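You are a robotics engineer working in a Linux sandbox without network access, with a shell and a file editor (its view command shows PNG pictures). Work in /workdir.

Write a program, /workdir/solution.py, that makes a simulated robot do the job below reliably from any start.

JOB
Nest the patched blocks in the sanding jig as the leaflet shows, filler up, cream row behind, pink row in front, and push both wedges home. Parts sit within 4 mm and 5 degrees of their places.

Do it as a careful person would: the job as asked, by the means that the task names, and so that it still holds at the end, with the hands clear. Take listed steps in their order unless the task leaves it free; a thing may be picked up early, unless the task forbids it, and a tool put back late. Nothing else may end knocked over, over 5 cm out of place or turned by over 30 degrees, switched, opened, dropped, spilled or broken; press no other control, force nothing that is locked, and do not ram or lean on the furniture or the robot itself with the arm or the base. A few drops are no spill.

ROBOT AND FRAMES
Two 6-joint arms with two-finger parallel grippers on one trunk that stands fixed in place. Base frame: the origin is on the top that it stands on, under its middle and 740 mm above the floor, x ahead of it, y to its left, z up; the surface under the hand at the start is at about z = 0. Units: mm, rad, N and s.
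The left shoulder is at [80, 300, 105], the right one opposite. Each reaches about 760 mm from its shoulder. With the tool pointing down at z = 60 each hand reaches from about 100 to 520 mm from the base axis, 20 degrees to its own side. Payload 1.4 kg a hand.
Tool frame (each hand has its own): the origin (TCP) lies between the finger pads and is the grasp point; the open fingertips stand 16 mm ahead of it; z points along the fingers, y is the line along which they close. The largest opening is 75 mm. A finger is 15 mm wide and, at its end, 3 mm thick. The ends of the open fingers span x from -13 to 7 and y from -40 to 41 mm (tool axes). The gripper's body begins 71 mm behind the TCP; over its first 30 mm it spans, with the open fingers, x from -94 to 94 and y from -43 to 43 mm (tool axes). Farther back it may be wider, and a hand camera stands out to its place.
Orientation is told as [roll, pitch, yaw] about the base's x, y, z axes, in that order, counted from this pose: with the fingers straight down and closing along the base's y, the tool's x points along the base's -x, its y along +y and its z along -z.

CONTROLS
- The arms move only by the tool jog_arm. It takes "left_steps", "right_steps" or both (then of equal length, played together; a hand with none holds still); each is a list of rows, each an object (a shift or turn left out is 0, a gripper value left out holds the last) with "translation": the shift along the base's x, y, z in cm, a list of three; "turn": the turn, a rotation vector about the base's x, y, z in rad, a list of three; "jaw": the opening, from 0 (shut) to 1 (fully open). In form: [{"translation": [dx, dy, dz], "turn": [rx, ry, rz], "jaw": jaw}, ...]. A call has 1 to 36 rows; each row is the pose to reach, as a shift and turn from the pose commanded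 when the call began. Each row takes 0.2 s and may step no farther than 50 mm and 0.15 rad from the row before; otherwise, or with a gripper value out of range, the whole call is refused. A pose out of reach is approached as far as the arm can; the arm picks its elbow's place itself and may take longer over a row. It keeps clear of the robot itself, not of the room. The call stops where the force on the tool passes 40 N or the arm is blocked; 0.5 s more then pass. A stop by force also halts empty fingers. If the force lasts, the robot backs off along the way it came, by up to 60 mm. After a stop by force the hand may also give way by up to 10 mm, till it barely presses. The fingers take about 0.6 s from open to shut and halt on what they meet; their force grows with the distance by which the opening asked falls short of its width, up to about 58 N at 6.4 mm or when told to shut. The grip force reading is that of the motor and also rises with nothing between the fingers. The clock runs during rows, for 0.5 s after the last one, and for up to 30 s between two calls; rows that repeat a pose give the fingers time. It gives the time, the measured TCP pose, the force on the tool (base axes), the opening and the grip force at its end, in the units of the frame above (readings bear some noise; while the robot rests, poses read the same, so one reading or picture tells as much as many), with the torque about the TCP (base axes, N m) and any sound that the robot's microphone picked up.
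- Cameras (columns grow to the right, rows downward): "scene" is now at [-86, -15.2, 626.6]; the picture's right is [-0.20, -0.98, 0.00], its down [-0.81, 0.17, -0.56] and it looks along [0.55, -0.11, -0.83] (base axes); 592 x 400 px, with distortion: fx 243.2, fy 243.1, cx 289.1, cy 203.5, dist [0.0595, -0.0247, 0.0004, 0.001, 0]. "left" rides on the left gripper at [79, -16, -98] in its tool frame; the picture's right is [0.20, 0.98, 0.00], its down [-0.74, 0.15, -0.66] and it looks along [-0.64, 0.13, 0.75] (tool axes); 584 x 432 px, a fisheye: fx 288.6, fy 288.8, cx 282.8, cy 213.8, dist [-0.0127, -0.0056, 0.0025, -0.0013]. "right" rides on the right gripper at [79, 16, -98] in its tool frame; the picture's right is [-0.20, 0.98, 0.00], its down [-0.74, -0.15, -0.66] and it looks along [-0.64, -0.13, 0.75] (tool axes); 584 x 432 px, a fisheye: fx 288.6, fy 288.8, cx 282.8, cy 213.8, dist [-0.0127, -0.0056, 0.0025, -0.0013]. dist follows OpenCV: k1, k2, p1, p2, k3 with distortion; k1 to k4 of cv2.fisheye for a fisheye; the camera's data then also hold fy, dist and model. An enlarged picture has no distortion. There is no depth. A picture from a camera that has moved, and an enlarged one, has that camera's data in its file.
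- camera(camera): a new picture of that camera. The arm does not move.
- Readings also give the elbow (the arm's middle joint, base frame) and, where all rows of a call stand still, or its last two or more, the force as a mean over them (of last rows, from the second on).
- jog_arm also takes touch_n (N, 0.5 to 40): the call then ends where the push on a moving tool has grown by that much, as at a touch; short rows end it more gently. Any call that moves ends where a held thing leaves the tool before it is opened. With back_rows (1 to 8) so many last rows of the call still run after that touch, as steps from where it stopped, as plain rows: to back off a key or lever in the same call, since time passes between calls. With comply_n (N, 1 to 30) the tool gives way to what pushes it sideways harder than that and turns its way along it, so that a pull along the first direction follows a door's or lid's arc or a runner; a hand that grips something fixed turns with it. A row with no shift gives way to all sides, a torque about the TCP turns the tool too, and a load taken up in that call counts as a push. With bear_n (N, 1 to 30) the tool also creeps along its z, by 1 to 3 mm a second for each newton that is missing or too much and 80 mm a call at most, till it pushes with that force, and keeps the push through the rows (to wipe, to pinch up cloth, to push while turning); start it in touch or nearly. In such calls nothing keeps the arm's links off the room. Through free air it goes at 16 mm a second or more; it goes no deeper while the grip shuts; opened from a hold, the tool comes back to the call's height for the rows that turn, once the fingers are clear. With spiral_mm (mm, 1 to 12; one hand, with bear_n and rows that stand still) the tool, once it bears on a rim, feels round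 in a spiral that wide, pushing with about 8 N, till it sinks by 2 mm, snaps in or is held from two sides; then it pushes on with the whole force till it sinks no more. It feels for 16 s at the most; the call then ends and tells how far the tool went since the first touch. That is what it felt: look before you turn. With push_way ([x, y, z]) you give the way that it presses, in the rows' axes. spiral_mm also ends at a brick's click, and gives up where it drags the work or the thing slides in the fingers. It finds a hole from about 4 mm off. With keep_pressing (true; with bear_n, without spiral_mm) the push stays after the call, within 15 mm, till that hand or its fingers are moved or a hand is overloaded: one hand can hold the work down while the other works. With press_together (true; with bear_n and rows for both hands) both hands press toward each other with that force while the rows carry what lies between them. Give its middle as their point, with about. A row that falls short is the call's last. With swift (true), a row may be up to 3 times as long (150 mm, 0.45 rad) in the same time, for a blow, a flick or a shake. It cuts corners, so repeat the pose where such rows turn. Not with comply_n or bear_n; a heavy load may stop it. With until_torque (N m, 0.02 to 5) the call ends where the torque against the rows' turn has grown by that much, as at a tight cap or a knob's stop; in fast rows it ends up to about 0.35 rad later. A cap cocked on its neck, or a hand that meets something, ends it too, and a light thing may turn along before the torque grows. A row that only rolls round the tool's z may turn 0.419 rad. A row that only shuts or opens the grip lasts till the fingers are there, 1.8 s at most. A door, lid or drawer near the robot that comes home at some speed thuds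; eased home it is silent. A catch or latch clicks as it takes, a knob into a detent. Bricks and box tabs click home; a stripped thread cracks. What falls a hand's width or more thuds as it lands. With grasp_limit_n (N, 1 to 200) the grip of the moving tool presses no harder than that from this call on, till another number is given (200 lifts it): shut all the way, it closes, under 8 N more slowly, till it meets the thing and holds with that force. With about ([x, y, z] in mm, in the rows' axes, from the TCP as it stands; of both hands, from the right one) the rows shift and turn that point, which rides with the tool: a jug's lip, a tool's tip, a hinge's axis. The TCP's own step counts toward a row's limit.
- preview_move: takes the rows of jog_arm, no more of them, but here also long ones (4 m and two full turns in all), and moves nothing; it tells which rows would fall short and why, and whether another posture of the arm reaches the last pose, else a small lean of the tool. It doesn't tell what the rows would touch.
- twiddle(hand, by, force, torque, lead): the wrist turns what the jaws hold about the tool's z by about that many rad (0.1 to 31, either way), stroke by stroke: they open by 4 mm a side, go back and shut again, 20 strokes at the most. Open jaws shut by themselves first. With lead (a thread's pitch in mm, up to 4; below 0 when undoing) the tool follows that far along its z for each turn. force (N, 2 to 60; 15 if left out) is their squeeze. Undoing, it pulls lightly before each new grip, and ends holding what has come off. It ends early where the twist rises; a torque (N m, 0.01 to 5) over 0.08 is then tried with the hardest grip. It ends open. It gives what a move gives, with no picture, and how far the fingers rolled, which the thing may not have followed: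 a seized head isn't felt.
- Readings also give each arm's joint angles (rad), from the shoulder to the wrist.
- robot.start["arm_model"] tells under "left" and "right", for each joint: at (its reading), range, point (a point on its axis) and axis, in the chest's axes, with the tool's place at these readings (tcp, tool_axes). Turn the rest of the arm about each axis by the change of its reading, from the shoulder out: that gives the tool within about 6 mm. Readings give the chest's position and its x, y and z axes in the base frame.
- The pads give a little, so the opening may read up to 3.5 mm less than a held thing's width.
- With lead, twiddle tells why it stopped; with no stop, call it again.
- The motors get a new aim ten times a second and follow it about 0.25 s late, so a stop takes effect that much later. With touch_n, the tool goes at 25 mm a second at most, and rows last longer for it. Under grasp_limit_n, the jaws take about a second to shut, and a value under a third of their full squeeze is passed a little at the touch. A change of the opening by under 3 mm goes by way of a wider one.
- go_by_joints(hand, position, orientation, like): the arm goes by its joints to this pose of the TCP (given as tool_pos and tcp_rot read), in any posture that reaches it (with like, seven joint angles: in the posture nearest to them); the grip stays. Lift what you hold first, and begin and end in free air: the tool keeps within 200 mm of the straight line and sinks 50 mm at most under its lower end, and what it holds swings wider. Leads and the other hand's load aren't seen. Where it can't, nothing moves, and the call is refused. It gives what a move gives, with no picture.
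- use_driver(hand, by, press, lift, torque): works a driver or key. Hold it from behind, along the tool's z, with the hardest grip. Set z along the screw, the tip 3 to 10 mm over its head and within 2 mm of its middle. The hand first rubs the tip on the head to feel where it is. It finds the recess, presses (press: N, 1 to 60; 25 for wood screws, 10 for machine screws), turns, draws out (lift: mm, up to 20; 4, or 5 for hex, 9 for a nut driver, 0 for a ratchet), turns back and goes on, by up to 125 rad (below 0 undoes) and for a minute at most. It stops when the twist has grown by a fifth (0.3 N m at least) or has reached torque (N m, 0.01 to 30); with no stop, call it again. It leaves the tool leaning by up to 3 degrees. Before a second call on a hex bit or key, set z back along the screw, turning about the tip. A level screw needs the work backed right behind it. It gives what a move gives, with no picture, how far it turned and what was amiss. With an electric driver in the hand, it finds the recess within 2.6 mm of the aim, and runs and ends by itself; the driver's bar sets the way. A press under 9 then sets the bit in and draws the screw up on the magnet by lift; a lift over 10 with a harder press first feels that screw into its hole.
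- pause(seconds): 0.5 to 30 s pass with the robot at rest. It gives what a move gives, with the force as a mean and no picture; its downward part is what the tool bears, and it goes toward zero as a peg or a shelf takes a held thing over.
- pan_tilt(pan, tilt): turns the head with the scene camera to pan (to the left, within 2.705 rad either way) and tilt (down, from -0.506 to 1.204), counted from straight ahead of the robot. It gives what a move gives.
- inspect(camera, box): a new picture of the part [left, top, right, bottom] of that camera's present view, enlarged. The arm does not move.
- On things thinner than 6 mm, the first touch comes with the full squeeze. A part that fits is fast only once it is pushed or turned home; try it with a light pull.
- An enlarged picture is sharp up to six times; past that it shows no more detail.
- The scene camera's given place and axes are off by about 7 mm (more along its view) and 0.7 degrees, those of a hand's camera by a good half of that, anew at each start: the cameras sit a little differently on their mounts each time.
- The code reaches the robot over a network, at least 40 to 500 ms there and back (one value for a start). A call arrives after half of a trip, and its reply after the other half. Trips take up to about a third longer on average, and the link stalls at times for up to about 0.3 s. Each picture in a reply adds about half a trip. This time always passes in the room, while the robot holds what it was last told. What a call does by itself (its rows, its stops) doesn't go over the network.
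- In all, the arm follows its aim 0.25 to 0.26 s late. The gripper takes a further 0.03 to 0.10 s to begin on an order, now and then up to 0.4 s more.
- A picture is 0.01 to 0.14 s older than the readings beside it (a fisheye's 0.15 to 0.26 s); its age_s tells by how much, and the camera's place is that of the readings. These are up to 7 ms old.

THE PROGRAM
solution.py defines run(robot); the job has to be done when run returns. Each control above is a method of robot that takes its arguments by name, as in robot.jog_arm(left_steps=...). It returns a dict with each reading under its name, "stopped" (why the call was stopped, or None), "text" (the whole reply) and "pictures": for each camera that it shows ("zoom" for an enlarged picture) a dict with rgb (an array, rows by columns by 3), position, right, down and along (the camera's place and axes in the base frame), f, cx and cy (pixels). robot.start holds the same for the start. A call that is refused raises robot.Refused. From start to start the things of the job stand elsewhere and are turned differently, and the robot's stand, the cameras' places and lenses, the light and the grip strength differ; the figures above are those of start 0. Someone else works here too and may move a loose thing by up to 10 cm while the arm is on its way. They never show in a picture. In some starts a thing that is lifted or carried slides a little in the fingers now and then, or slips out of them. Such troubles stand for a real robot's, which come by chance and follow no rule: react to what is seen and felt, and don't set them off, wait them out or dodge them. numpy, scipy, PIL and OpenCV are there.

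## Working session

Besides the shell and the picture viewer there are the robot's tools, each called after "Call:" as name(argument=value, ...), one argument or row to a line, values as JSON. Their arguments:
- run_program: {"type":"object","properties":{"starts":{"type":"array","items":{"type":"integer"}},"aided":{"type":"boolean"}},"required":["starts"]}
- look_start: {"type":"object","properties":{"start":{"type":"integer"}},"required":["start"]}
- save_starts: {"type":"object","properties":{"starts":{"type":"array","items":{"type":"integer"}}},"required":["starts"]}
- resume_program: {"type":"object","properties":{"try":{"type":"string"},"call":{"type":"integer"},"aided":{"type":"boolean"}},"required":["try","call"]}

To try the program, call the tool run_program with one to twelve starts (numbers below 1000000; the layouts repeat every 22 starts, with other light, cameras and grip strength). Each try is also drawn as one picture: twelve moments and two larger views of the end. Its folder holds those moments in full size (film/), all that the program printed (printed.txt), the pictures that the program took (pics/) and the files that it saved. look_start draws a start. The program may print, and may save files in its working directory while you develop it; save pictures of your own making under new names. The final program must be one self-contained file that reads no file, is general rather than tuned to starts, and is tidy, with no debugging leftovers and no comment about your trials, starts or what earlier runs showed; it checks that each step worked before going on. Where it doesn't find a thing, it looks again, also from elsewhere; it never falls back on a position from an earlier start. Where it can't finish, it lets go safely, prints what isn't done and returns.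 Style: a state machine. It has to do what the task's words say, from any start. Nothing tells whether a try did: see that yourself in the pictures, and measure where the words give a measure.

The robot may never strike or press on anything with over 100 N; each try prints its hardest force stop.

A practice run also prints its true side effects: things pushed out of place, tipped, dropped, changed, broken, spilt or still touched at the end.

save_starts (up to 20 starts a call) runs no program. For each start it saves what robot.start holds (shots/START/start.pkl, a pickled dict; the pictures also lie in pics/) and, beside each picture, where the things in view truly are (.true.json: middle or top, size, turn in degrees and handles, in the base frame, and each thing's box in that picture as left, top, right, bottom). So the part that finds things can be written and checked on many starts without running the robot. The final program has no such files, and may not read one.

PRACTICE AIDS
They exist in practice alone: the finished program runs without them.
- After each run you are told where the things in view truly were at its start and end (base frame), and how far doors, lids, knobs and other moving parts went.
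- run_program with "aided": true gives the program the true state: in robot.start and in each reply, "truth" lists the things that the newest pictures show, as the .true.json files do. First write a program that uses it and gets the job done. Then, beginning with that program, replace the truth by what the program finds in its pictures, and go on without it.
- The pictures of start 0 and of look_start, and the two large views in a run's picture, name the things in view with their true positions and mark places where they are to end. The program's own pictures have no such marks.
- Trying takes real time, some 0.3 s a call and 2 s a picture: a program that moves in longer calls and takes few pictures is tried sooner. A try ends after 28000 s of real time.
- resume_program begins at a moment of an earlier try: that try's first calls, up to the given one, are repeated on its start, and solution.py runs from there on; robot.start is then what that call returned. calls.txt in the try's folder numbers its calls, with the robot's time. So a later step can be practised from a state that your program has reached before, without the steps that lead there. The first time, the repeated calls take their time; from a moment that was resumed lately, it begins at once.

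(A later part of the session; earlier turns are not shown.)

```bash
cd /workdir && cat src/h_job.py
```

```text
from g_plan import *


# ---------------------------------------------------------------- the job, as a state machine

SQUEEZE, TOUCH, PUSH = 40.0, 12.0, 22.0     # N
PATIENCE, MOST_STEPS = 8, 70                # troubles without progress; steps in all


class Job:
    """Each state does one step, checks it, and returns the next state."""

    def __init__(self, robot):
        self.rig = Rig(robot)
        self.scene = Scene(self.rig)
        self.planner = Planner(self.scene)
        self.move = self.place = None
        self.trained, self.pushed = False, []
        self.troubles = self.steps = self.most_filled = self.tries = self.searches = 0

    def run(self):
        state = self.calibrate
        while state:
            trace("STATE", state.__name__)  #dev
            try:
                state = state()
            except Trouble as trouble:
                print(f"{state.__name__}: {trouble}")
                trace("TROUBLE", trouble)  #dev
                self.troubles += 1
                state = self.recover if self.troubles <= PATIENCE + 2 else self.report

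    # ------------------------------------------------------------ moves that the states share

    def travel(self, arm, goal, opening=None):
        obstacles = self.scene.obstacles() + self.rig.other(arm).body()
        span = arm.opening if opening is None else opening
        legs = route(arm, arm.tool, goal, span, obstacles, arm.held, **({} if self.scene.jig else {"radii": (210,)}))
        if not legs and not arm.held:
            ways = [route(arm, a, b, span, obstacles)
                    for a, b in ((arm.tool, parked_tool(arm.side)), (parked_tool(arm.side), goal))]
            legs = all(ways) and sum(ways, [])
        if not legs:
            raise Trouble(f"the {arm.name} arm has no free way")
        arm.local_error = np.zeros(6)
        arm.go(legs, opening, pace=0.7 if arm.held else 1.0)

    def park(self, arm):
        if apart(arm.tool, parked_tool(arm.side))[0] > 60:
            self.travel(arm, parked_tool(arm.side), min(arm.opening, 50))

    def come_over(self, arm, part, hover, opening):
        """Brings the hand to where hover() says, and makes sure by sight that the part is under it."""
        self.park(self.rig.other(arm))
        self.travel(arm, hover(), opening)
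        for _ in range(3):
            if not self.scene.track([self.scene.look(arm)], part):
                raise Trouble(f"the {NAMES[part.kind]} is not where it was")
            distance, angle = apart(arm.tool, hover())
            if distance < 6 and angle < 4 * DEG:
                return
            arm.go([[hover()]], pace=0.5)
        raise Trouble(f"the hand doesn't get over the {NAMES[part.kind]}")

    def holds(self, arm):
        return abs(arm.opening - self.move.grip.width + 1) < 4.5

    def check_hold(self, arm):
        if not self.holds(arm):
            raise Trouble(f"the {NAMES[self.move.part.kind]} is not between the fingers")

    # ------------------------------------------------------------ getting to know the bench

    def calibrate(self):
        for arm in self.rig.arms:
            if not arm.find_mount():
                raise Trouble(f"the {arm.name} hand's camera doesn't show the fingers")
        return self.survey

    def survey(self):
        for arm in self.rig.arms:
            self.park(arm)
        if not self.scene.survey():
            raise Trouble("the jig is not in sight")
        self.searches = 0
        return self.search if self.trained else self.train

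    def train(self):
        """Each hand looks at the bench from a few sides, which shows how its arm's readings err."""
        self.trained = True
        for arm in self.rig.arms:
            self.park(self.rig.other(arm))
            bearing, radius = polar(arm.side, self.scene.jig.pose @ shift(-90))[:2]
            for swing, nearer, twist in ((0, 210, 0), (-0.3, 110, 1.0), (0.3, 110, -1.0)):
                tool = from_polar(arm.side, [bearing + swing, np.clip(radius - nearer, 240, 420), 115, twist, 0, 0])
                if self.planner.can_come(arm, tool, WIDEST):
                    self.travel(arm, tool, WIDEST)
                    self.scene.look(arm, sure=False)
        return self.search

    def search(self):
        """Looks with a hand's camera for parts that the head's camera didn't find."""
        if len(self.scene.parts) < len(PLACES) and self.searches < 10:
            for arm, tool, seen in self.planner.viewpoints()[:25]:
                if self.planner.can_come(arm, tool, WIDEST):
                    self.searches += 1
                    self.scene.unseen[seen] = 0
                    self.park(self.rig.other(arm))
                    self.travel(arm, tool, WIDEST)
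                    self.scene.look_for_parts(arm)
                    return self.search
        return self.choose

    # ------------------------------------------------------------ choosing the next step

    def choose(self):
        scene, planner = self.scene, self.planner
        places = [place for place in PLACES if not scene.occupant(place) or place.push and place not in self.pushed]
        if len(PLACES) - len(places) > self.most_filled:
            self.most_filled, self.troubles = len(PLACES) - len(places), 0
        self.steps += 1
        if not places or self.troubles >= PATIENCE or self.steps > MOST_STEPS:
            return self.review
        self.place, self.tries = places[0], 0
        for part in scene.parts:
            if scene.is_lined_up(part, self.place):
                return self.begin(planner.push(part, self.place), self.push, "can't be pushed")
        parts = [part for part in scene.spare() if part.kind == self.place.kind]
        for part in scene.spare():
            if not scene.is_loose(part) and not any(scene.is_lined_up(part, place) for place in PLACES):
                move = part in parts and planner.direct(part, self.place) or planner.staged(part)
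                return self.begin(move, self.approach, "is blocked by a part that lies astray")
        parts = planner.ranked(parts, [place for place in places if place.kind == self.place.kind]) if parts else []
        for plan in (planner.direct, planner.staged):
            for part in parts:
                if move := plan(part, self.place):
                    return self.begin(move, self.approach)
        strokes = (planner.drag(part) for part in sorted(parts, key=planner.distance))
        return self.begin(next(filter(None, strokes), None), self.drag, "has no part in sight and within reach")

    def begin(self, move, state, otherwise=None):
        if not move:
            raise Trouble(f"the {self.place.name} {otherwise}")
        self.move = m = move
        trace("PLAN", self.place.name, state.__name__, m.arm.name, xyw(self.scene.on_jig(m.part)), *([polar(m.arm.side, t) for t in m.tools()[1:]] if isinstance(m, Stroke) else [xyw(inverse(self.scene.jig.pose) @ m.goal), m.opening, polar(m.arm.side, m.part.pose @ m.grip.pose), polar(m.arm.side, m.goal @ m.grip.pose)]))  #dev
        return state

    # ------------------------------------------------------------ moving a part

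    def approach(self):
        move = self.move
        self.come_over(move.arm, move.part, lambda: move.way_in()[0], max(move.opening, 50))
        return self.grasp

    def grasp(self):
        move, arm = self.move, self.move.arm
        hover, near, tool = move.way_in()
        arm.go([[near]], move.opening, pace=0.5)
        arm.go([[raised(tool, -0.7)]], pace=0.3, touch_n=TOUCH)
        if arm.tool[2, 3] > tool[2, 3] + 3:
            raise Trouble(f"the fingers don't get down beside the {NAMES[move.part.kind]}")
        arm.set_jaw(0, grasp_limit_n=SQUEEZE)
        self.check_hold(arm)
        self.scene.parts.remove(move.part)
        arm.held = move.part.at(inverse(arm.tool) @ move.part.pose)
        arm.go([[near], [hover]], pace=0.4)
        self.check_hold(arm)
        arm.snap()
        return self.carry

    def carry(self):
        move, arm = self.move, self.move.arm
        self.travel(arm, move.way_down()[0])
        self.check_hold(arm)
        return self.seat if move.place else self.set_down

    def set_down(self):
        move, arm = self.move, self.move.arm
        self.scene.look(arm, sure=False)
        tool = move.way_down()[1]
        arm.go([[raised(tool, 10)]], pace=0.5)
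        arm.move([[raised(tool, -2)]], pace=0.3, touch_n=TOUCH)
        self.check_hold(arm)
        return self.release

    def seat(self):
        """Lowers the held part into the jig, past one edge at a time."""
        move, arm = self.move, self.move.arm
        self.tries += 1
        if self.tries > 5:
            raise Trouble(f"the {move.place.name} doesn't go in")
        self.scene.look(arm)
        if not self.planner.can_put(move):
            raise Trouble(f"the {NAMES[move.part.kind]} has slid too far in the fingers")
        poses = self.planner.entry(arm.held, move.goal, -arm.tool[:3, 0])
        tools = [pose @ inverse(arm.held.pose) for pose in poses + [raised(poses[-1], -1.5)]]
        distance, angle = apart(arm.tool, tools[0])
        arm.go([[tools[0]]], pace=0.4)
        if distance > 16 or angle > 4 * DEG:
            return self.seat
        arm.move([[tool] for tool in tools[1:]], pace=0.3, touch_n=TOUCH)
        self.check_hold(arm)
        return self.adjust

    def adjust(self):
        """Looks whether the held part is down, and slides it by what it is off."""
        move, arm = self.move, self.move.arm
        for slides in range(3):
            self.scene.look(arm)
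            miss = step_between(move.goal, arm.load.pose)
            trace("SEAT", self.tries, slides, step_between(inverse(self.scene.jig.pose) @ move.goal, self.scene.on_jig(arm.load)) * U)  #dev
            off = np.linalg.norm(miss[:2])
            if (arm.load.skin() - move.part.at(move.goal).skin())[:, 2].max() > 4.5 or off > 10:
                break
            if off < 1.8 + slides * (0.6 if slides < 2 else 0.8):
                return self.release
            if slides < 2:
                tool = shift(*overshot(-miss[:2])) @ nudged(arm.tool, np.r_[0, 0, -miss[2], -miss[3:]])
                arm.move([[raised(tool, 0.5)], [raised(tool, -1)]], pace=0.3, touch_n=TOUCH)
                self.check_hold(arm)
        arm.go([[raised(arm.tool, OVER_JIG - arm.load.pose[2, 3])]], pace=0.3)
        self.check_hold(arm)
        return self.seat

    def release(self):
        move, arm = self.move, self.move.arm
        move.part.pose = levelled(arm.load.pose, self.scene.floor_at(arm.load.pose))
        self.scene.parts.append(move.part)
        arm.held = None
        arm.set_jaw(move.release)
        arm.go([[raised(arm.tool, move.grip.bite + 8)], [above(arm, arm.tool, 38)]], pace=0.5)
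        if not self.scene.track([self.scene.look(arm)], move.part):
            raise Trouble(f"the {NAMES[move.part.kind]} doesn't lie where it was put")
        return self.choose

    def drag(self):
        move, arm = self.move, self.move.arm
        self.come_over(arm, move.part, lambda: move.tools()[0], 0)
        start, end = (raised(tool, -4) for tool in move.tools()[1:])
        arm.move([[start]], pace=0.3, touch_n=TOUCH)
        arm.go([line(start, end, 20)], pace=0.15)
        arm.go([[raised(end, 40)]], pace=0.4)
        self.scene.parts.remove(move.part)
        return self.survey

    def push(self):
        move, arm, place = self.move, self.move.arm, self.place
        self.park(self.rig.other(arm))
        hover, before, end = move.tools()
        self.come_over(arm, move.part, lambda: hover, 0)
        way = self.scene.jig.pose[:3, :2] @ place.push
        arm.go([[hover], [before]], pace=0.3, touch_n=TOUCH)
        arm.move([line(before, shift(*14 * way) @ end, 10)], pace=0.3, touch_n=PUSH)
        trace("PUSHED", (arm.tool[:3, 3] - end[:3, 3]) @ way, arm.force)  #dev
        short = max(0, (end[:3, 3] - arm.tool[:3, 3]) @ way)
        back = shift(*-5 * way) @ arm.tool
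        arm.go([[back], [above(arm, back, 45)]], pace=0.4)
        move.part.pose = shift(*-short * way) @ self.scene.jig.pose @ place.pose
        if not self.scene.track([self.scene.look(arm)], move.part) or not self.scene.occupant(place):
            raise Trouble(f"the {place.name} is not home")
        self.pushed.append(place)
        return self.choose

    # ------------------------------------------------------------ mending and ending

    def recover(self):
        """Sets down what is held, lifts the hands clear, and starts over from a fresh look."""
        for arm in self.rig.arms:
            if arm.held and not self.holds(arm):
                arm.held = None
            if not arm.held and arm.opening < WIDEST - 20 and self.move and arm is self.move.arm:
                arm.set_jaw(arm.opening + 6)
            if arm.tool[2, 3] < 85:
                arm.move([[raised(arm.tool, 15)], [above(arm, arm.tool, 40)]], pace=0.4)
            if arm.held:
                return self.begin(self.planner.unloading(self.move), self.carry, "can't be set down")
        return self.survey if all(arm.mount is not None for arm in self.rig.arms) else self.calibrate

    def review(self):
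        for arm in self.rig.arms:
            self.park(arm)
        self.scene.survey()
        if self.scene.open_places() and self.troubles < PATIENCE and self.steps < MOST_STEPS:
            self.troubles += 1
            return self.search
        return self.report

    def report(self):
        left = [place.name for place in PLACES if not any(self.scene.sits(part, place, 0) for part in self.scene.parts)]
        print("not done: " + ", ".join(left) if left else "done: all parts sit in their places")
        trace("FINAL", [tuple(np.round((self.scene.miss(self.scene.occupant(p), p.pose) * U)[[0, 1, 5]], 1).tolist()) if self.scene.occupant(p) else None for p in PLACES])  #dev


def run(robot):
    Job(robot).run()
```

```bash
cd /workdir && cat src/c_view.py src/d_find.py
```

```text
from b_model import *


# ---------------------------------------------------------------- pictures and edge fitting

class View:
    """One picture with its lens, the camera's believed pose and a mask of what is of no use."""

    def __init__(self, picture, pose=None):
        self.rgb = np.ascontiguousarray(picture["rgb"])
        self.focal = np.array([picture["f"], picture.get("fy", picture["f"])], float)
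        self.centre = np.array([picture["cx"], picture["cy"]], float)
        self.model, self.dist = picture.get("model"), picture.get("dist")
        self.told = np.eye(4)
        axes = np.array([picture["right"], picture["down"], picture["along"]], float).T
        self.told[:3, :3] = Rotation.from_matrix(axes).as_matrix()
        self.told[:3, 3] = picture["position"]
        self.pose = self.told if pose is None else pose
        self.smooth = cv2.GaussianBlur(self.rgb.astype(np.float32), (0, 0), 0.6)
        self.masked = np.zeros(self.rgb.shape[:2], np.uint8)
        if self.model == "fisheye":
            rim = cv2.morphologyEx((self.rgb.max(2) < 12).astype(np.uint8), cv2.MORPH_OPEN, np.ones((15, 15)))
            self.masked = cv2.dilate(rim, np.ones((13, 13)))
        self.masked[:2] = self.masked[-2:] = self.masked[:, :2] = self.masked[:, -2:] = 1

    def project(self, points):
        local = (points - self.pose[:3, 3]) @ self.pose[:3, :3]
        k = self.dist
        if self.model == "fisheye":
            r = np.hypot(local[..., 0], local[..., 1]) + 1e-9
            t = np.minimum(np.arctan2(r, local[..., 2]), 1.6)
            s = t * t
            flat = local[..., :2] * (t * (1 + s * (k[0] + s * (k[1] + s * (k[2] + s * k[3])))) / r)[..., None]
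        else:
            flat = local[..., :2] / np.maximum(local[..., 2:], 1e-3)
            if self.model == "radial":
                x, y = flat[..., 0], flat[..., 1]
                s = np.minimum(x * x + y * y, 2.6)
                gain = 1 + s * (k[0] + s * (k[1] + s * k[4]))
                flat = np.stack([x * gain + 2 * k[2] * x * y + k[3] * (s + 2 * x * x),
                                 y * gain + 2 * k[3] * x * y + k[2] * (s + 2 * y * y)], -1)
        return np.clip(flat * self.focal + self.centre, -9999, 9999)

    def usable(self, pixels):
        rows, cols = self.masked.shape
        at = np.rint(pixels).astype(int)
        return self.masked[np.clip(at[..., 1], 0, rows - 1), np.clip(at[..., 0], 0, cols - 1)] == 0

    def colours(self, pixels):
        """The picture's colours at an n x m array of pixels."""
        at = pixels.astype(np.float32)
        return cv2.remap(self.smooth, at[..., 0], at[..., 1], cv2.INTER_LINEAR, borderMode=cv2.BORDER_REPLICATE)

    def cover(self, things):
        """The pixels that the things take up."""
        cover = np.zeros_like(self.masked)
        shares = np.linspace(0, 1, 9)[:, None, None, None]
        for thing in things:
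            for solid in thing.shape.solids:
                corners = apply(thing.pose, solid.reshape(-1, 3))
                points = (corners + shares * (corners[:, None] - corners)).reshape(-1, 3)
                points = points[(points - self.pose[:3, 3]) @ self.pose[:3, 2] > 10]
                if len(points):
                    cv2.fillConvexPoly(cover, cv2.convexHull(np.rint(self.project(points)).astype(np.int32)), 1)
        return cover

    def mask_out(self, things, margin=3):
        self.masked |= cv2.dilate(self.cover(things), np.ones((2 * margin + 1,) * 2))

    def shows(self, points, things):
        """Which points are in the picture and not behind one of the things."""
        eye, seen = self.pose[:3, 3], self.usable(self.project(points))
        for thing in things:
            rays, to = points[seen] - eye, thing.pose[:3, 3] - eye
            share = np.clip(rays @ to / (rays * rays).sum(1), 0, 1)
            near = np.flatnonzero(seen)[np.linalg.norm(to - rays * share[:, None], axis=1) < thing.shape.radius]
            if len(near):
                back = inverse(thing.pose)
                seen[near] = ~thing.shape.hides(apply(back, eye), apply(back, points[near]))
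        return seen

    def edges(self, things, others=(), outline_only=False):
        """The edge samples of the things that show: points, tangents, weights, whose they are."""
        columns = []
        for k, thing in enumerate(things):
            shape = thing.shape
            sight = apply(inverse(thing.pose), self.pose[:3, 3]) - shape.points
            facing = np.einsum("nij,nj->ni", shape.sides, sight) / np.linalg.norm(sight, axis=1)[:, None]
            most, least = facing.max(1), facing.min(1)
            keep = (most > 0.12) & (shape.weights > 0) & ((least < 0) | (least > (2 if outline_only else 0.08)))
            columns.append((apply(thing.pose, shape.points[keep]), shape.tangents[keep] @ thing.pose[:3, :3].T,
                            shape.weights[keep], np.full(keep.sum(), k)))
        columns = [np.concatenate(column) for column in zip(*columns)]
        seen = self.shows(columns[0], list(things) + [other for other in others if other not in things])
        return [column[seen] for column in columns]

    def trace(self, points, tangents):
        """Where edge samples lie in the picture, their normals there, and how much each counts."""
        pixels = self.project(points)
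        along = self.project(points + 0.2 * tangents) - pixels
        length = np.linalg.norm(along, axis=1) + 1e-9
        return pixels, along[:, ::-1] * [-1, 1] / length[:, None], np.minimum(1, length / 0.15) * self.usable(pixels)

    def contrast(self, pixels, normals, reach, step=0.5):
        """Colour contrast across each edge sample, at offsets of up to reach pixels."""
        offsets = np.arange(-reach - 2 * step, reach + 2.01 * step, step)
        across = pixels[:, None] + normals[:, None] * offsets[:, None]
        along = normals[:, None, ::-1] * [-1, 1]
        profile = sum(self.colours(across + k * along) for k in (-1.2, 0, 1.2)) / 3
        change = profile[:, 2:] - profile[:, :-2]
        grey = change.mean(2, keepdims=True)
        return offsets[1:-1], np.sqrt(3 * grey[..., 0] ** 2 + 4 * ((change - grey) ** 2).sum(2))

    def find_edges(self, pixels, normals, reach):
        """Offset and strength of the best edge near each sample."""
        offsets, strength = self.contrast(pixels, normals, reach)
        inner = strength[:, 1:-1]
        peak = (inner >= strength[:, :-2]) & (inner > strength[:, 2:])
        merit = peak * np.sqrt(inner) * np.exp(-0.9 * (offsets[1:-1] / reach) ** 2)
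        rows, k = np.arange(len(pixels)), merit.argmax(1) + 1
        a, b, c = strength[rows, k - 1], strength[rows, k], strength[rows, k + 1]
        found = offsets[k] + 0.5 * np.clip(0.5 * (a - c) / np.minimum(a - 2 * b + c, -1e-6), -1, 1)
        return found, b * peak.any(1)

    def slopes(self, points, pixels, normals, about):
        """How each sample moves along its normal per step of its body about the given point."""
        grad = np.stack([((self.project(points + 0.05 * axis) - pixels) * normals).sum(1) / 0.05
                         for axis in np.eye(3)], 1)
        return np.hstack([grad, np.cross(points - about, grad)])

    def support(self, things, others=(), outline_only=False):
        """For each thing, the weight of its edges that the picture bears out and of all that show."""
        points, tangents, weights, whose = self.edges(things, others, outline_only)
        if not len(points):
            return np.zeros((2, len(things)))
        pixels, normals, counts = self.trace(points, tangents)
        found, strength = self.find_edges(pixels, normals, 2.5)
        borne = (np.abs(found) < 1.2) & (strength > 5)
        return np.array([np.bincount(whose, weights * counts * share, len(things)) for share in (borne, 1)])


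def agreement(views, things, others=(), outline_only=False):
    """The share of the things' visible edges that the views bear out, and their weight."""
    borne, shown = sum(view.support(things, others, outline_only) for view in views).sum(1)
    return borne / max(shown, 1e-6), shown


EDGE_NOISE = 1.2


def edge_equations(view, points, tangents, weights, about, reach):
    """Slopes, offsets and weights of the edge samples as they are found in the view."""
    if not len(points):
        return np.zeros((0, 6)), np.zeros(0), np.zeros(0)
    pixels, normals, counts = view.trace(points, tangents)
    found, strength = view.find_edges(pixels, normals, reach)
    return view.slopes(points, pixels, normals, about), found, weights * counts * np.clip((strength - 3) / 12, 0, 1)


def refine(pose, prior, covariance, equations, reaches):
    """Robust fit of a pose to edges. equations(pose, reach, afresh) searches them in each round."""
    stiffness = np.linalg.inv(covariance)
    for k, reach in enumerate(reaches):
        rows = equations(pose, reach, k in (0, len(reaches) - 2))
        slopes, found, weights = (np.concatenate(column) for column in zip(*rows))
        off, step = step_between(prior, pose), np.zeros(6)
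        for softness in (0.6, 0.3, 0.2):
            trust = weights / (1 + ((found - slopes @ step) / (softness * reach)) ** 2) ** 2 / EDGE_NOISE ** 2
            normal = slopes.T @ (slopes * trust[:, None]) + stiffness
            step = np.linalg.solve(normal, slopes.T @ (trust * found) - stiffness @ off)
        pose = nudged(pose, step)
    return pose, np.linalg.inv(normal)


def fit_thing(views, thing, others, covariance, reaches=(5, 3, 2, 2), prior=None):
    """Move the thing to where the views show it. Returns the covariance of its pose."""
    samples = {}

    def equations(pose, reach, afresh):
        thing.pose = pose
        for view in views if afresh else ():
            points, tangents, weights, _ = view.edges([thing], others)
            samples[view] = apply(inverse(pose), points), tangents @ pose[:3, :3], weights
        return [edge_equations(view, apply(pose, points), tangents @ pose[:3, :3].T, weights, pose[:3, 3], reach)
                for view, (points, tangents, weights) in samples.items()]

    thing.pose, left = refine(thing.pose, thing.pose if prior is None else prior, covariance, equations, reaches)
    return left


def fit_camera(views, things, others, covariance, reaches=(5, 3, 2, 2), prior=None, outline_only=False):
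    """Move the camera that took all the views to where they fit the things (one list for each view)."""
    samples = {}

    def equations(pose, reach, afresh):
        for view, own in zip(views, things):
            view.pose = pose
            if afresh:
                samples[view] = view.edges(own, others, outline_only)[:3]
        rows = [edge_equations(view, *samples[view], pose[:3, 3], reach) for view in views]
        return [(-slopes, found, weights) for slopes, found, weights in rows]

    start = views[0].pose
    pose, left = refine(start, start if prior is None else prior, covariance, equations, reaches)
    for view in views:
        view.pose = pose
    return left


def best_steps(view, things, others, about, steps, count=1, blur=1.5, outline_only=False):
    """Of many trial steps of the things about a point, those that lay most edges on contrast."""
    points, tangents, weights, _ = view.edges(things, others, outline_only)
    if len(points) < 5:
        return np.zeros((1, 6))
    some = slice(None, None, 1 + len(points) // 400)
    pixels, normals, counts = view.trace(points[some], tangents[some])
    moves = view.slopes(points[some], pixels, normals, about).astype(np.float32) @ steps.T.astype(np.float32)
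    reach = min(70, int(np.abs(moves).max()) + 2)
    offsets, strength = view.contrast(pixels, normals, reach, step=1.0)
    strength = np.sqrt(np.clip(strength - 4, 0, 50)).astype(np.float32)
    strength *= view.usable(pixels[:, None] + normals[:, None] * offsets[:, None])
    strength = cv2.GaussianBlur(strength, (int(blur * 3) * 2 + 1, 1), blur)
    at = np.clip(np.rint(moves - offsets[0]).astype(np.int32), 0, len(offsets) - 1)
    scores = (weights[some] * counts) @ np.take_along_axis(strength, at, 1)
    chosen = []
    while len(chosen) < count and scores.max() >= 0:
        chosen.append(scores.argmax())
        scores[np.abs(moves - moves[:, chosen[-1:]]).mean(0) < 2 * blur] = -1
    return steps[chosen]
from c_view import *


# ---------------------------------------------------------------- finding things

# Tones are log(red / green), log(green / blue) and log(green), each less that of the table.
TONES = {BLOCK: ((-0.17, -0.12, 0.15), (0.2, 0.13, 1.5)), BAR: ((0.17, 0.07, -0.8), (0.45, 0.35, 0.1)),
         WEDGE: ((0.55, -0.5, -3.0), (4.0, 1.0, 0.2)), JIG: ((0.08, 0.16, -0.2), (0.32, 0.5, 0.7))}
TONE_SLACK = np.array([0.08, 0.08, 0.25])
LYING = spread(3, 0.001, 0.001, 4)


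def tones_of(rgb):
    red, green, blue = np.moveaxis(np.log(rgb + 4.0), -1, 0)
    return np.stack([red - green, green - blue, green], -1)


def likeness(tones, shape):
    low, high = TONES[shape]
    return np.clip(1 - np.maximum(low - tones, tones - high) / TONE_SLACK, 0, 1).prod(-1)


class Area:
    """A level rectangle, given by a frame and its bounds in that frame."""

    def __init__(self, frame, x, y):
        self.frame, self.x, self.y = frame, x, y

    def grid(self, pitch, z):
        x, y = np.meshgrid(np.arange(*self.x, pitch), np.arange(*self.y, pitch))
        return apply(self.frame, np.stack([x, y, np.full(x.shape, z)], -1))


def note_table_tone(view, area, things):
    """Gives the view the tone of the bare table in it."""
    pixels = view.project(area.grid(8, 0)).reshape(-1, 2)
    pixels = np.rint(pixels[view.usable(pixels)]).astype(int)
    bare = pixels[view.cover(things)[pixels[:, 1], pixels[:, 0]] == 0]
    samples = view.smooth[bare[:, 1], bare[:, 0]] if len(bare) > 20 else view.smooth.reshape(-1, 3)
    view.table = np.median(tones_of(samples), axis=0)


def top_face(shape, pitch):
    """Samples of the shape's top: along its outline, their directions, and inside it."""
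    on_top = (shape.points[:, 2] > shape.height - 0.1) & (shape.weights == 1)
    some = slice(None, None, 1 + on_top.sum() // 70)
    tangents = shape.tangents[on_top][some]
    inside = lattice(np.arange(shape.low[0], shape.high[0], pitch), np.arange(shape.low[1], shape.high[1], pitch),
                     [shape.height])
    inside = inside[shape.gap(inside - [0, 0, 3]) < -2.5]
    for x, y, _, radius, _, _ in shape.ovals:
        inside = inside[np.hypot(inside[:, 0] - x, inside[:, 1] - y) > radius + 1.5]
    inside = inside[np.random.default_rng(0).permutation(len(inside))[:30]]
    return shape.points[on_top][some], np.arctan2(tangents[:, 1], tangents[:, 0]), inside


def plan_of(views, shape, ground):
    """The views laid on a plane: how much each spot is an edge in 18 directions, and of the shape's tone."""
    total = np.zeros(ground.shape[:2] + (4,), np.float32)
    for view in views:
        pixels = view.project(ground)
        valid = cv2.erode(view.usable(pixels).astype(np.uint8), np.ones((3, 3))).astype(np.float32)
        tones = (tones_of(view.colours(pixels)) - view.table).astype(np.float32)
        gx, gy = (cv2.Sobel(tones, -1, *order, scale=1 / 8) * np.float32([2.5, 2.5, 1]) for order in ((1, 0), (0, 1)))
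        norm = (gx * gx + gy * gy).sum(2) + 0.04 ** 2
        layers = (gy * gy - gx * gx).sum(2) / norm, -2 * (gx * gy).sum(2) / norm, likeness(tones, shape), valid
        total += np.dstack(layers) * valid[..., None]
    unseen = total[..., 3] == 0
    cosine, sine, tone = np.moveaxis(total[..., :3] / np.maximum(total[..., 3:], 1), -1, 0)
    edges = [np.clip((cosine * np.cos(a) + sine * np.sin(a) - 0.4) / 0.5, 0, 1) for a in np.arange(18) * 20 * DEG]
    return ([np.where(unseen, 0.3, cv2.GaussianBlur(edge, (0, 0), 0.7)).astype(np.float32) for edge in edges],
            np.where(unseen, 0.3, tone).astype(np.float32))


def candidates(views, shape, area, floor, count, pitch=2.0):
    """The likeliest poses of the shape, lying on the given floor within the area."""
    ground = area.grid(pitch, floor + shape.height)
    edges, tone = plan_of(views, shape, ground)
    outline, directions, inside = top_face(shape, 3)
    rows, cols = tone.shape
    pad = int(shape.radius / pitch) + 2
    edges, tone = [np.pad(edge, pad) for edge in edges], np.pad(tone, pad)

    def mean_over(maps, points, yaw):
        total = np.zeros((rows, cols), np.float32)
        for layer, (x, y) in zip(maps, np.rint(apply(turn(z=yaw), points)[:, :2] / pitch).astype(int) + pad):
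            total += layer[y:y + rows, x:x + cols]
        return total / len(points)

    best, best_yaw = np.zeros((2, rows, cols), np.float32)
    for yaw in np.arange(0, np.pi if shape is BAR else 2 * np.pi, 1.8 * pitch / shape.radius):
        bins = np.rint((directions + yaw) / (10 * DEG)).astype(int) % 18
        score = mean_over([edges[k] for k in bins], outline, yaw) * mean_over([tone] * len(inside), inside, yaw)
        best_yaw[score > best] = yaw
        np.maximum(best, score, out=best)
    poses = []
    while len(poses) < count and best.max() > 0.12:
        row, col = np.unravel_index(best.argmax(), best.shape)
        poses.append(planar(*ground[row, col, :2], best_yaw[row, col] + yaw_of(area.frame), floor))
        taken = (120, 8) if shape is BAR else (14, 14)
        cv2.ellipse(best, (int(col), int(row)), [int(radius / pitch) for radius in taken],
                    float(best_yaw[row, col] / DEG), 0, 360, 0, -1)
    return poses


def top_tones(views, thing, others):
    """The tones at those spots on the thing's top that the views show."""
    points = apply(thing.pose, top_face(thing.shape, 3)[2])
    tones = [tones_of(view.colours(view.project(points)[None])[0])[view.shows(points, others)] - view.table
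             for view in views]
    return np.concatenate(tones)


def in_sight(views, thing):
    """The views that have a fair part of the thing in them."""
    points = apply(thing.pose, thing.shape.rim[::5])
    return [view for view in views if view.usable(view.project(points)).mean() > 0.15]
```

```bash
cd /workdir && cat src/e_arm.py src/f_scene.py
```

```text
from d_find import *


# ---------------------------------------------------------------- the arms

class Trouble(Exception):
    """A step did not come out as planned."""


ROW_MM, ROW_RAD, ROWS = 45.0, 0.13, 36

# What makes the true tool pose differ from the read one, as means and spreads: joint offsets,
# give under the hand's weight, the base against the scene, the tool against the wrist.
ERROR_MEAN = np.r_[np.zeros(6), -0.004, -0.001, -0.009, -0.02, np.zeros(12)]
ERROR_SPREAD = np.r_[0.01, 0.01, 0.008, 0.02, 0.035, 0.03, 0.002, 0.003, 0.004, 0.004,
                     9, 9, 2, 0.3 * DEG, DEG, DEG, 1, 1, 2, 0.3 * DEG, 0.3 * DEG, DEG]
PLAY = spread(0.9, 0.6, 0.2, 0.2)
SLIDE = np.diag(np.square([1.5, 0.5, 1.5, 0.7 * DEG, 2 * DEG, 0.7 * DEG]))     # of a part between the pads


def error_slopes(side, reading):
    """How each of those errors nudges the tool."""
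    q = joints_for(side, reading)
    frames = arm_frames(side, np.where(np.isnan(q), [0, 1.2, CRANK, 0.5, np.pi / 2, 0], q))
    point, axes = reading[:3, 3], reading[:3, :3]
    hinges = [frame[:3, k] * sign for frame, k, sign in zip(frames, (2, 1, 1, 1, 0, 2), (-side, 1, 1, 1, side, side))]
    joints = np.array([np.r_[np.cross(hinge, point - frame[:3, 3]), hinge] for hinge, frame in zip(hinges, frames)]).T
    load = (lever(axes @ [-25, 0, -95]) @ joints)[2, 1:5] / [300, 300, 100, 100]
    return np.hstack([joints, joints[:, 1:5] * load, lever(point - arm_base(side)), np.kron(np.eye(2), axes)])


class Rig:
    """The robot's calls; every reply brings both arms up to date."""

    def __init__(self, robot):
        self.robot = robot
        self.arms = [Arm(self, name, robot.start) for name in SIDES]

    def call(self, control, **arguments):
        try:
            reply = getattr(self.robot, control)(**arguments)
        except self.robot.Refused as refusal:
            raise Trouble(f"{control} was refused: {refusal}") from refusal
        if "left_tool_pos" in reply:
            for arm in self.arms:
                arm.note(reply)
        return reply

    def view(self, camera, box=None):
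        if box is None:
            return View(self.call("camera", camera=camera)["pictures"][camera])
        return View(self.call("inspect", camera=camera, box=[int(edge) for edge in box])["pictures"]["zoom"])

    def other(self, arm):
        return self.arms[arm is self.arms[0]]

    def bodies(self):
        return [thing for arm in self.arms for thing in arm.body()]


class Arm:
    """One arm. Its poses are true ones, as far as its camera has shown how its readings err."""

    def __init__(self, rig, name, start):
        self.rig, self.name, self.side = rig, name, SIDES[name]
        self.note(start)
        self.aim = self.reading
        self.mount = None
        self.errors, self.doubt = ERROR_MEAN.copy(), np.diag(ERROR_SPREAD ** 2)
        self.local_error = np.zeros(6)
        self.held = None    # the part between the fingers, posed in the tool's frame

    def note(self, reply):
        self.reading = shift(*reply[self.name + "_tool_pos"])
        self.reading[:3, :3] = Rotation.from_euler("xyz", reply[self.name + "_tcp_rot"]).as_matrix() @ DOWN[:3, :3]
        self.opening = reply[self.name + "_opening"]
        self.force = np.array(reply.get(self.name + "_mean force", reply[self.name + "_wrist_force"]), float)

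    def error_at(self, reading):
        return error_slopes(self.side, reading) @ self.errors + self.local_error

    @property
    def tool(self):
        return nudged(self.reading, self.error_at(self.reading))

    @property
    def load(self):
        """The held part, where it is now."""
        return self.held.at(self.tool @ self.held.pose)

    def reading_for(self, tool):
        reading = tool
        for _ in range(3):
            reading = nudged(tool, -self.error_at(reading))
        return reading

    def joints(self, tools):
        """The true joint angles for one or many tool poses."""
        base = shift(*arm_base(self.side))
        base_error = nudged(base, self.errors[10:16]) @ inverse(base)
        return joints_for(self.side, inverse(base_error) @ tools @ inverse(nudged(np.eye(4), self.errors[16:])))

    def room(self, tools):
        q = self.joints(np.asarray(tools))
        return np.minimum(room_in(q), room_in(q - self.errors[:6]))

    def body(self):
        return hand_of(self.tool, self.opening) + links_of(self.side, joints_for(self.side, self.reading))

    # ------------------------------------------------------------ moving

    def rows_along(self, start, path, pace):
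        """Readings one row apart along the path, setting off and arriving gently."""
        poses = [start] + [self.reading_for(tool) for tool in path]
        steps = [step_between(a, b) for a, b in zip(poses, poses[1:])]
        lengths = [max(np.linalg.norm(s[:3]) / ROW_MM, np.linalg.norm(s[3:]) / ROW_RAD) / pace + 1e-6 for s in steps]
        marks = np.r_[0, np.cumsum(lengths)]
        count = int(marks[-1] + 1.5) + (2 if marks[-1] > 1 else 0)
        speeds = np.minimum(1, np.minimum(np.arange(count) + 1, np.arange(count, 0, -1) - 0.3) / 2.5)
        rows = []
        for mark in np.cumsum(speeds) / speeds.sum() * marks[-1]:
            k = min(np.searchsorted(marks, mark) - 1, len(steps) - 1)
            rows.append(nudged(poses[k], steps[k] * (mark - marks[k]) / lengths[k]))
        return rows

    def send(self, rows, opening=None, **options):
        """Plays rows of readings. Returns why the arm was stopped, if it was."""
        while rows:
            now, rows = rows[:ROWS], rows[ROWS:]
            steps = [step_between(self.aim, row) for row in now]
            jaw = {} if opening is None else {"jaw": float(np.clip(opening / WIDEST, 0, 1))}
            steps = [{"translation": (step[:3] / 10).tolist(), "turn": step[3:].tolist(), **jaw} for step in steps]
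            stopped = self.rig.call("jog_arm", **{self.name + "_steps": steps}, **options)["stopped"]
            trace("send", self.name, len(now), opening, options, stopped, step_between(now[-1], self.reading) * U, self.force, self.opening)  #dev
            self.aim = self.reading if stopped else now[-1]
            if stopped:
                return stopped
        return None

    def move(self, legs, opening=None, pace=1.0, **options):
        """Moves along legs, each a list of tool poses. Returns why the arm was stopped, if it was."""
        rows = [self.aim]
        for leg in legs:
            rows += self.rows_along(rows[-1], leg, pace)
        return self.send(rows[1:] + rows[-1:], opening, **options)

    def go(self, legs, opening=None, pace=1.0, **options):
        """A move that should meet nothing."""
        stopped = self.move(legs, opening, pace, **options)
        if stopped:
            raise Trouble(f"the {self.name} arm was stopped: {stopped}")
        if apart(self.aim, self.reading)[0] > 12:
            self.aim = self.reading
            raise Trouble(f"the {self.name} arm fell short")

    def set_jaw(self, opening, **options):
        return self.send([self.aim] * 3, opening, **options)

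    # ------------------------------------------------------------ the hand's camera

    def find_mount(self):
        """Finds how the camera really sits from where it shows the fingers. Ends with them open."""
        views, fingers = [], []
        for opening in (30, WIDEST):
            self.set_jaw(opening)
            views.append(self.rig.view(self.name))
            fingers.append(fingers_of(np.eye(4), self.opening))
        views[0].pose = told = inverse(self.reading) @ views[-1].told
        trials = np.pad(lattice(*[np.arange(-12, 12.1, 1.5)] * 3), ((0, 0), (0, 3)))
        fits = []
        for step in best_steps(views[0], fingers[0], [], np.zeros(3), trials, 3, outline_only=True):
            views[0].pose = nudged(told, -step)
            fit_camera(views, fingers, [], spread(4, 4, 0.3, 0.3), prior=told, outline_only=True)
            shares = [agreement([view], own, outline_only=True)[0] for view, own in zip(views, fingers)]
            fits.append((np.mean(shares), views[0].pose))
        share, self.mount = max(fits, key=lambda fit: fit[0])
        trace("mount", self.name, share, step_between(told, self.mount) * U)  #dev
        return share > 0.5

    def snap(self):
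        """A picture from the hand's camera, without the hand and what it holds, whose pose is brought up to date."""
        view = self.rig.view(self.name)
        view.pose = self.mount
        view.mask_out(hand_of(np.eye(4), self.opening)[:3], 4)
        if self.held:
            self.fit_held(view)
            view.mask_out([self.held], 4)
        view.pose = self.tool @ self.mount
        return view

    def fit_held(self, view):
        held, before = self.held, self.held.pose
        to_part = lever(before[:3, 3] - [0, 0, TIP - 4])
        fits = []
        for scale in (1, 3, 8):
            covariance = to_part @ SLIDE @ np.diag([scale, 1, scale, 1, scale, 1]) ** 2 @ to_part.T
            held.pose = before
            for step in best_steps(view, [held], [], before[:3, 3], draws(covariance, 2000), 2):
                held.pose = nudged(before, step)
                fit_thing([view], held, [], covariance, prior=before)
                fits.append((agreement([view], [held])[0], held.pose))
            share, held.pose = max(fits, key=lambda fit: fit[0])
            if share > 0.8:
                break
        trace("held", share, scale, step_between(before, held.pose) * U)  #dev
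        if share < 0.5:
            held.pose = before
            raise Trouble(f"the {self.name} hand's camera doesn't show the part in the fingers")

    def locate(self, view, things, others):
        """Poses the hand's view among the things, and learns from it. Returns whether they fit."""
        slopes = error_slopes(self.side, self.reading)
        tool = nudged(self.reading, slopes @ self.errors)
        prior = tool @ self.mount
        to_camera = lever(prior[:3, 3] - tool[:3, 3])
        expected = slopes @ self.doubt @ slopes.T + PLAY
        covariance = to_camera @ expected @ to_camera.T
        view.pose = prior
        fits = []
        for step in best_steps(view, things, others, prior[:3, 3], draws(3 * covariance, 4000), 3, blur=2):
            view.pose = nudged(prior, -step)
            left = fit_camera([view], [things], others, 2 * covariance, (8, 5, 3, 2, 2), prior)
            fits.append((*agreement([view], things, others), view.pose, left))
            if fits[-1][0] > 0.7:
                break
        share, shown, view.pose, left = max(fits, key=lambda fit: fit[0])
        found = step_between(tool, view.pose @ inverse(self.mount))
        trace("locate", self.name, share, shown, found * U, "exp", np.sqrt(np.diag(expected))[:3], "left", np.sqrt(np.diag(left)) * U)  #dev
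        if share < 0.45 or shown < 25:
            view.pose = self.tool @ self.mount
            return False
        to_tool = np.linalg.inv(to_camera)
        gain = self.doubt @ slopes.T @ np.linalg.inv(expected)
        self.errors += gain @ found
        self.doubt -= gain @ (expected - to_tool @ left @ to_tool.T / 2) @ gain.T
        self.local_error = found - slopes @ gain @ found
        return True
from e_arm import *


# ---------------------------------------------------------------- what lies where

PINKISH = 0.035


class Scene:
    """The jig, the leaflet and the parts, as last seen."""

    def __init__(self, rig):
        self.rig = rig
        self.jig = self.leaflet = None
        self.parts = []
        self.camera_error = np.eye(4)
        self.cells = self.unseen = None     # spots on the bench, and how much each is worth a look

    def things(self, but=None):
        return [thing for thing in [self.jig, self.leaflet] + self.parts if thing and thing is not but]

    def obstacles(self, but=None):
        wall = [Thing("wall", WALL, self.jig.pose)] if self.jig else []
        return self.things(but) + wall + STAND + [TABLE]

    def bench(self):
        return Area(self.jig.pose, (-520, 230), (-600, 600))

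    def board(self):
        return Area(self.jig.pose, (-260, 80), (-260, 260))

    def missing(self, shape):
        kinds = [kind for kind in COUNTS if SHAPES[kind] is shape]
        return sum(COUNTS[kind] for kind in kinds) - sum(part.shape is shape for part in self.parts)

    # ------------------------------------------------------------ the head's camera

    def head_view(self, box=None):
        view = self.rig.view("scene", box)
        view.pose = view.told @ self.camera_error
        view.mask_out(self.rig.bodies(), 1)
        return view

    def close_up(self, whole, points):
        """An enlarged picture of the part of the whole view that holds the points."""
        pixels = whole.project(points)
        size = np.array(whole.rgb.shape[1::-1])
        half = size * np.clip((np.ptp(pixels, axis=0) / size).max() * 1.06, 1 / 6, 1) / 2
        middle = np.clip((pixels.min(0) + pixels.max(0)) / 2, half, size - half)
        return self.head_view([*(middle - half), *(middle + half)])

    def tiles(self, whole):
        """Enlarged pictures that cover the bench."""
        pixels = whole.project(self.bench().grid(20, 20)).reshape(-1, 2)
        pixels = pixels[whole.usable(pixels)]
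        size = np.array(whole.rgb.shape[1::-1]) / 2.8
        low, high = pixels.min(0), pixels.max(0)
        counts = np.ceil((high - low - 6) / (size - 6)).astype(int)
        corners = lattice(*[np.linspace(a, max(a, b - s), n) for a, b, s, n in zip(low, high, size, counts)])
        views = []
        for corner in corners:
            inside = ((pixels >= corner) & (pixels <= corner + size)).all(1)
            if inside.sum() > 15:
                views.append(self.head_view([*corner, *np.minimum(corner + size, whole.rgb.shape[1::-1])]))
                pixels = pixels[~inside]
        return views

    def find_jig(self, whole):
        """Finds the jig, and from its known size how the head's camera really sits."""
        note_table_tone(whole, Area(np.eye(4), (0, 550), (-450, 450)), [])
        for pose in candidates([whole], JIG, Area(np.eye(4), (50, 800), (-650, 650)), 0, 3, pitch=4.0):
            jig = Thing("jig", JIG, pose)
            fit_thing([whole], jig, [], spread(5, 0.001, 0.001, 2), (3, 2, 2))
            view = self.close_up(whole, apply(jig.pose, JIG.corners))
            fit_camera([view], [[jig]], [], spread(8, 10, 1, 1), (10, 8, 6, 4, 3, 2, 2), view.told)
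            share = agreement([view], [jig])[0]
            trace("jig", xyw(jig.pose), share, step_between(view.told, view.pose) * U)  #dev
            if share > 0.55:
                self.jig, self.camera_error = jig, inverse(view.told) @ view.pose
                whole.pose = whole.told @ self.camera_error
                return True
        return False

    def find_leaflet(self, whole):
        fits = []
        for y in (-140, -70, 0, 70, 140):
            leaflet = Thing("leaflet", LEAFLET, self.jig.pose @ shift(130, y))
            trials = lattice(np.arange(-60, 61, 5), np.arange(-50, 51, 5), [0], [0], [0], np.arange(-14, 15) * DEG)
            trials[:, :2] = trials[:, :2] @ self.jig.pose[:2, :2].T
            leaflet.pose = nudged(leaflet.pose, best_steps(whole, [leaflet], [], leaflet.pose[:3, 3], trials, blur=1)[0])
            fit_thing([whole], leaflet, [], spread(10, 0.001, 0.001, 3), (5, 4, 3, 2, 2))
            fits.append((agreement([whole], [leaflet])[0], leaflet))
        share, leaflet = max(fits, key=lambda fit: fit[0])
        trace("leaflet", xyw(inverse(self.jig.pose) @ leaflet.pose), [round(f[0], 2) for f in fits])  #dev
        if share > 0.5:
            self.leaflet = leaflet

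    # ------------------------------------------------------------ the parts

    def name(self, views, part):
        """Gives the part its kind by the tone of its top, if that shows and suits its shape."""
        tones = top_tones(views, part, self.things(but=part))
        if len(tones) >= 6 and likeness(tones, part.shape).mean() > 0.4:
            part.redness = np.median(tones[:, 0])
            part.kind = {BAR: "bar", WEDGE: "wedge", BLOCK: "pink" if part.redness > PINKISH else "cream"}[part.shape]

    def sort_blocks(self):
        """With all blocks in sight, the redder half is pink."""
        if not self.missing(BLOCK):
            blocks = sorted((part for part in self.parts if part.shape is BLOCK), key=lambda part: part.redness)
            for k, block in enumerate(blocks):
                block.kind = "cream" if k < COUNTS["cream"] else "pink"

    def overlaps(self, part):
        return clearance(part.skin(), self.things(but=part), 1) < -4 or clearance(
            apply(part.pose, part.shape.skin * [0.9, 0.4, 0] + [0, 0, 10]), self.things(but=part), 1) < -2

    def floor_at(self, pose):
        return BOARD if self.jig.gap(np.r_[pose[:2, 3], 1]) < 0 else 0.0

    def fit_lying(self, views, part):
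        """Fits a part that lies flat. Returns the share of its edges borne out and the weight of all."""
        others = self.things(but=part)
        fit_thing(views, part, others, LYING, (4, 3, 2, 2))
        if part.shape is BAR:
            slid = [part.at(part.pose @ shift(x)) for x in np.arange(-120, 121, 4)]
            part.pose = max(slid, key=lambda bar: np.prod(agreement(views, [bar], others))).pose
            fit_thing(views, part, others, LYING, (4, 3, 2, 2))
        return agreement(views, [part], others)

    def find_parts(self, views, area, floor=0.0):
        """Looks in the views for the parts that are missing."""
        for shape in (BAR, WEDGE, BLOCK):
            if not self.missing(shape):
                continue
            found = []
            for pose in candidates(views, shape, area, floor, COUNTS["pink"] * 2 * (shape is BLOCK) + 6):
                part = Thing(None, shape, pose)
                own = in_sight(views, part)
                if own and self.floor_at(pose) == floor and not self.overlaps(part):
                    found.append((*self.fit_lying(own, part), part, own))
            for share, shown, part, own in sorted(found, key=lambda fit: -fit[0] ** 4 * fit[1]):
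                if share > 0.8 and shown > 30 and self.missing(shape) and not self.overlaps(part):
                    self.name(own, part)
                    if part.kind:
                        self.parts.append(part)
                if share > 0.6 and (part.kind or not self.overlaps(part)): trace("part", part.kind, xyw(self.on_jig(part)), floor, share, shown)  #dev
        self.sort_blocks()

    def track(self, views, part):
        """Refits a known part. Returns whether the views show it there, or None if they show too little."""
        own, others = in_sight(views, part), self.things(but=part)
        if not own:
            return None
        trial = part.at(part.pose)
        fit_thing(own, trial, others, LYING)
        share, shown = agreement(own, [trial], others)
        trace("track", part.kind, xyw(self.on_jig(trial)), xyw(trial.pose) - xyw(part.pose), share, shown)  #dev
        if shown < 30:
            return None
        if share > 0.6:
            part.pose = trial.pose
        return share > 0.6

    def survey(self):
        """Brings everything up to date with the head's camera. Returns whether the jig is in sight."""
        whole = self.head_view()
        if not self.jig and not self.find_jig(whole):
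            return False
        if not self.leaflet:
            self.find_leaflet(whole)
        views = self.tiles(whole)
        for view in views:
            note_table_tone(view, self.bench(), self.things())
        for part in list(self.parts):
            if self.track(views, part) is False:
                self.parts.remove(part)
        self.find_parts(views, self.bench())
        self.find_parts(views, self.board(), BOARD)
        self.cells = self.bench().grid(25, 15).reshape(-1, 3)
        seen = np.any([view.usable(view.project(self.cells)) for view in views], axis=0)
        self.unseen = np.where(seen, 0.03, 1.0) * (np.abs(apply(inverse(self.jig.pose), self.cells)[:, 1]) < 540)
        return True

    def look(self, arm, sure=True):
        """Takes a picture with the hand's camera, finds the hand from it, and refits the parts on the jig."""
        view = arm.snap()
        robot = self.rig.other(arm).body() + arm.body()[4:6]
        landmarks = [self.jig] + [part for part in self.parts if self.is_loose(part)]
        if not arm.locate(view, landmarks, self.things() + robot) and sure:
            raise Trouble(f"the {arm.name} hand's camera doesn't show what was expected")
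        view.mask_out(robot)
        for part in self.parts:
            if not self.is_loose(part) and apart(part.pose, arm.tool)[0] < 130 + part.shape.radius:
                self.track([view], part)
        return view

    def look_for_parts(self, arm):
        view = self.look(arm, sure=False)
        ahead = view.pose[:3, 3] + 200 * view.pose[:3, 2]
        area = Area(shift(*ahead[:2]), (-240, 240), (-240, 240))
        note_table_tone(view, area, self.things())
        for floor in (0.0, BOARD):
            self.find_parts([view], area, floor)

    # ------------------------------------------------------------ parts and places

    def on_jig(self, part):
        return inverse(self.jig.pose) @ part.pose

    def is_loose(self, part):
        return part.pose[2, 3] < BOARD / 2

    def miss(self, part, pose):
        """The step from a pose in the jig's frame to the part, in that frame."""
        turns = (0, np.pi) if part.shape is BAR else (0,)
        steps = [step_between(pose @ turn(z=angle), self.on_jig(part)) for angle in turns]
        return min(steps, key=lambda step: np.linalg.norm(step[3:]))

    def sits(self, part, place, forward=2.0):
        """Whether the part is in the place. It may lie forward by what the wedges take up later."""
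        miss = self.miss(part, place.pose)
        miss[0] = max(miss[0], min(0, miss[0] + (0 if place.push else forward)))
        return part.kind == place.kind and np.linalg.norm(miss[:3]) < 3.7 and np.linalg.norm(miss[3:]) < 4.5 * DEG

    def occupant(self, place):
        return next((part for part in self.parts if self.sits(part, place)), None)

    def open_places(self):
        return [place for place in PLACES if not self.occupant(place)]

    def spare(self):
        """The parts that are in no place."""
        return [part for part in self.parts if not any(self.sits(part, place) for place in PLACES)]

    def is_lined_up(self, part, place):
        """Whether the part lies on the board where a push takes it to the place."""
        if not place.push or part.kind != place.kind or self.is_loose(part):
            return False
        miss, way = self.miss(part, place.pose), np.r_[place.push, 0]
        along = miss[:3] @ way
        before, across, turned = {BAR: (20, 3, 4 * DEG), WEDGE: (85, 14, 12 * DEG)}[part.shape]
        return -before < along < 4 and np.linalg.norm(miss[:3] - along * way) < across and abs(miss[5]) < turned
```

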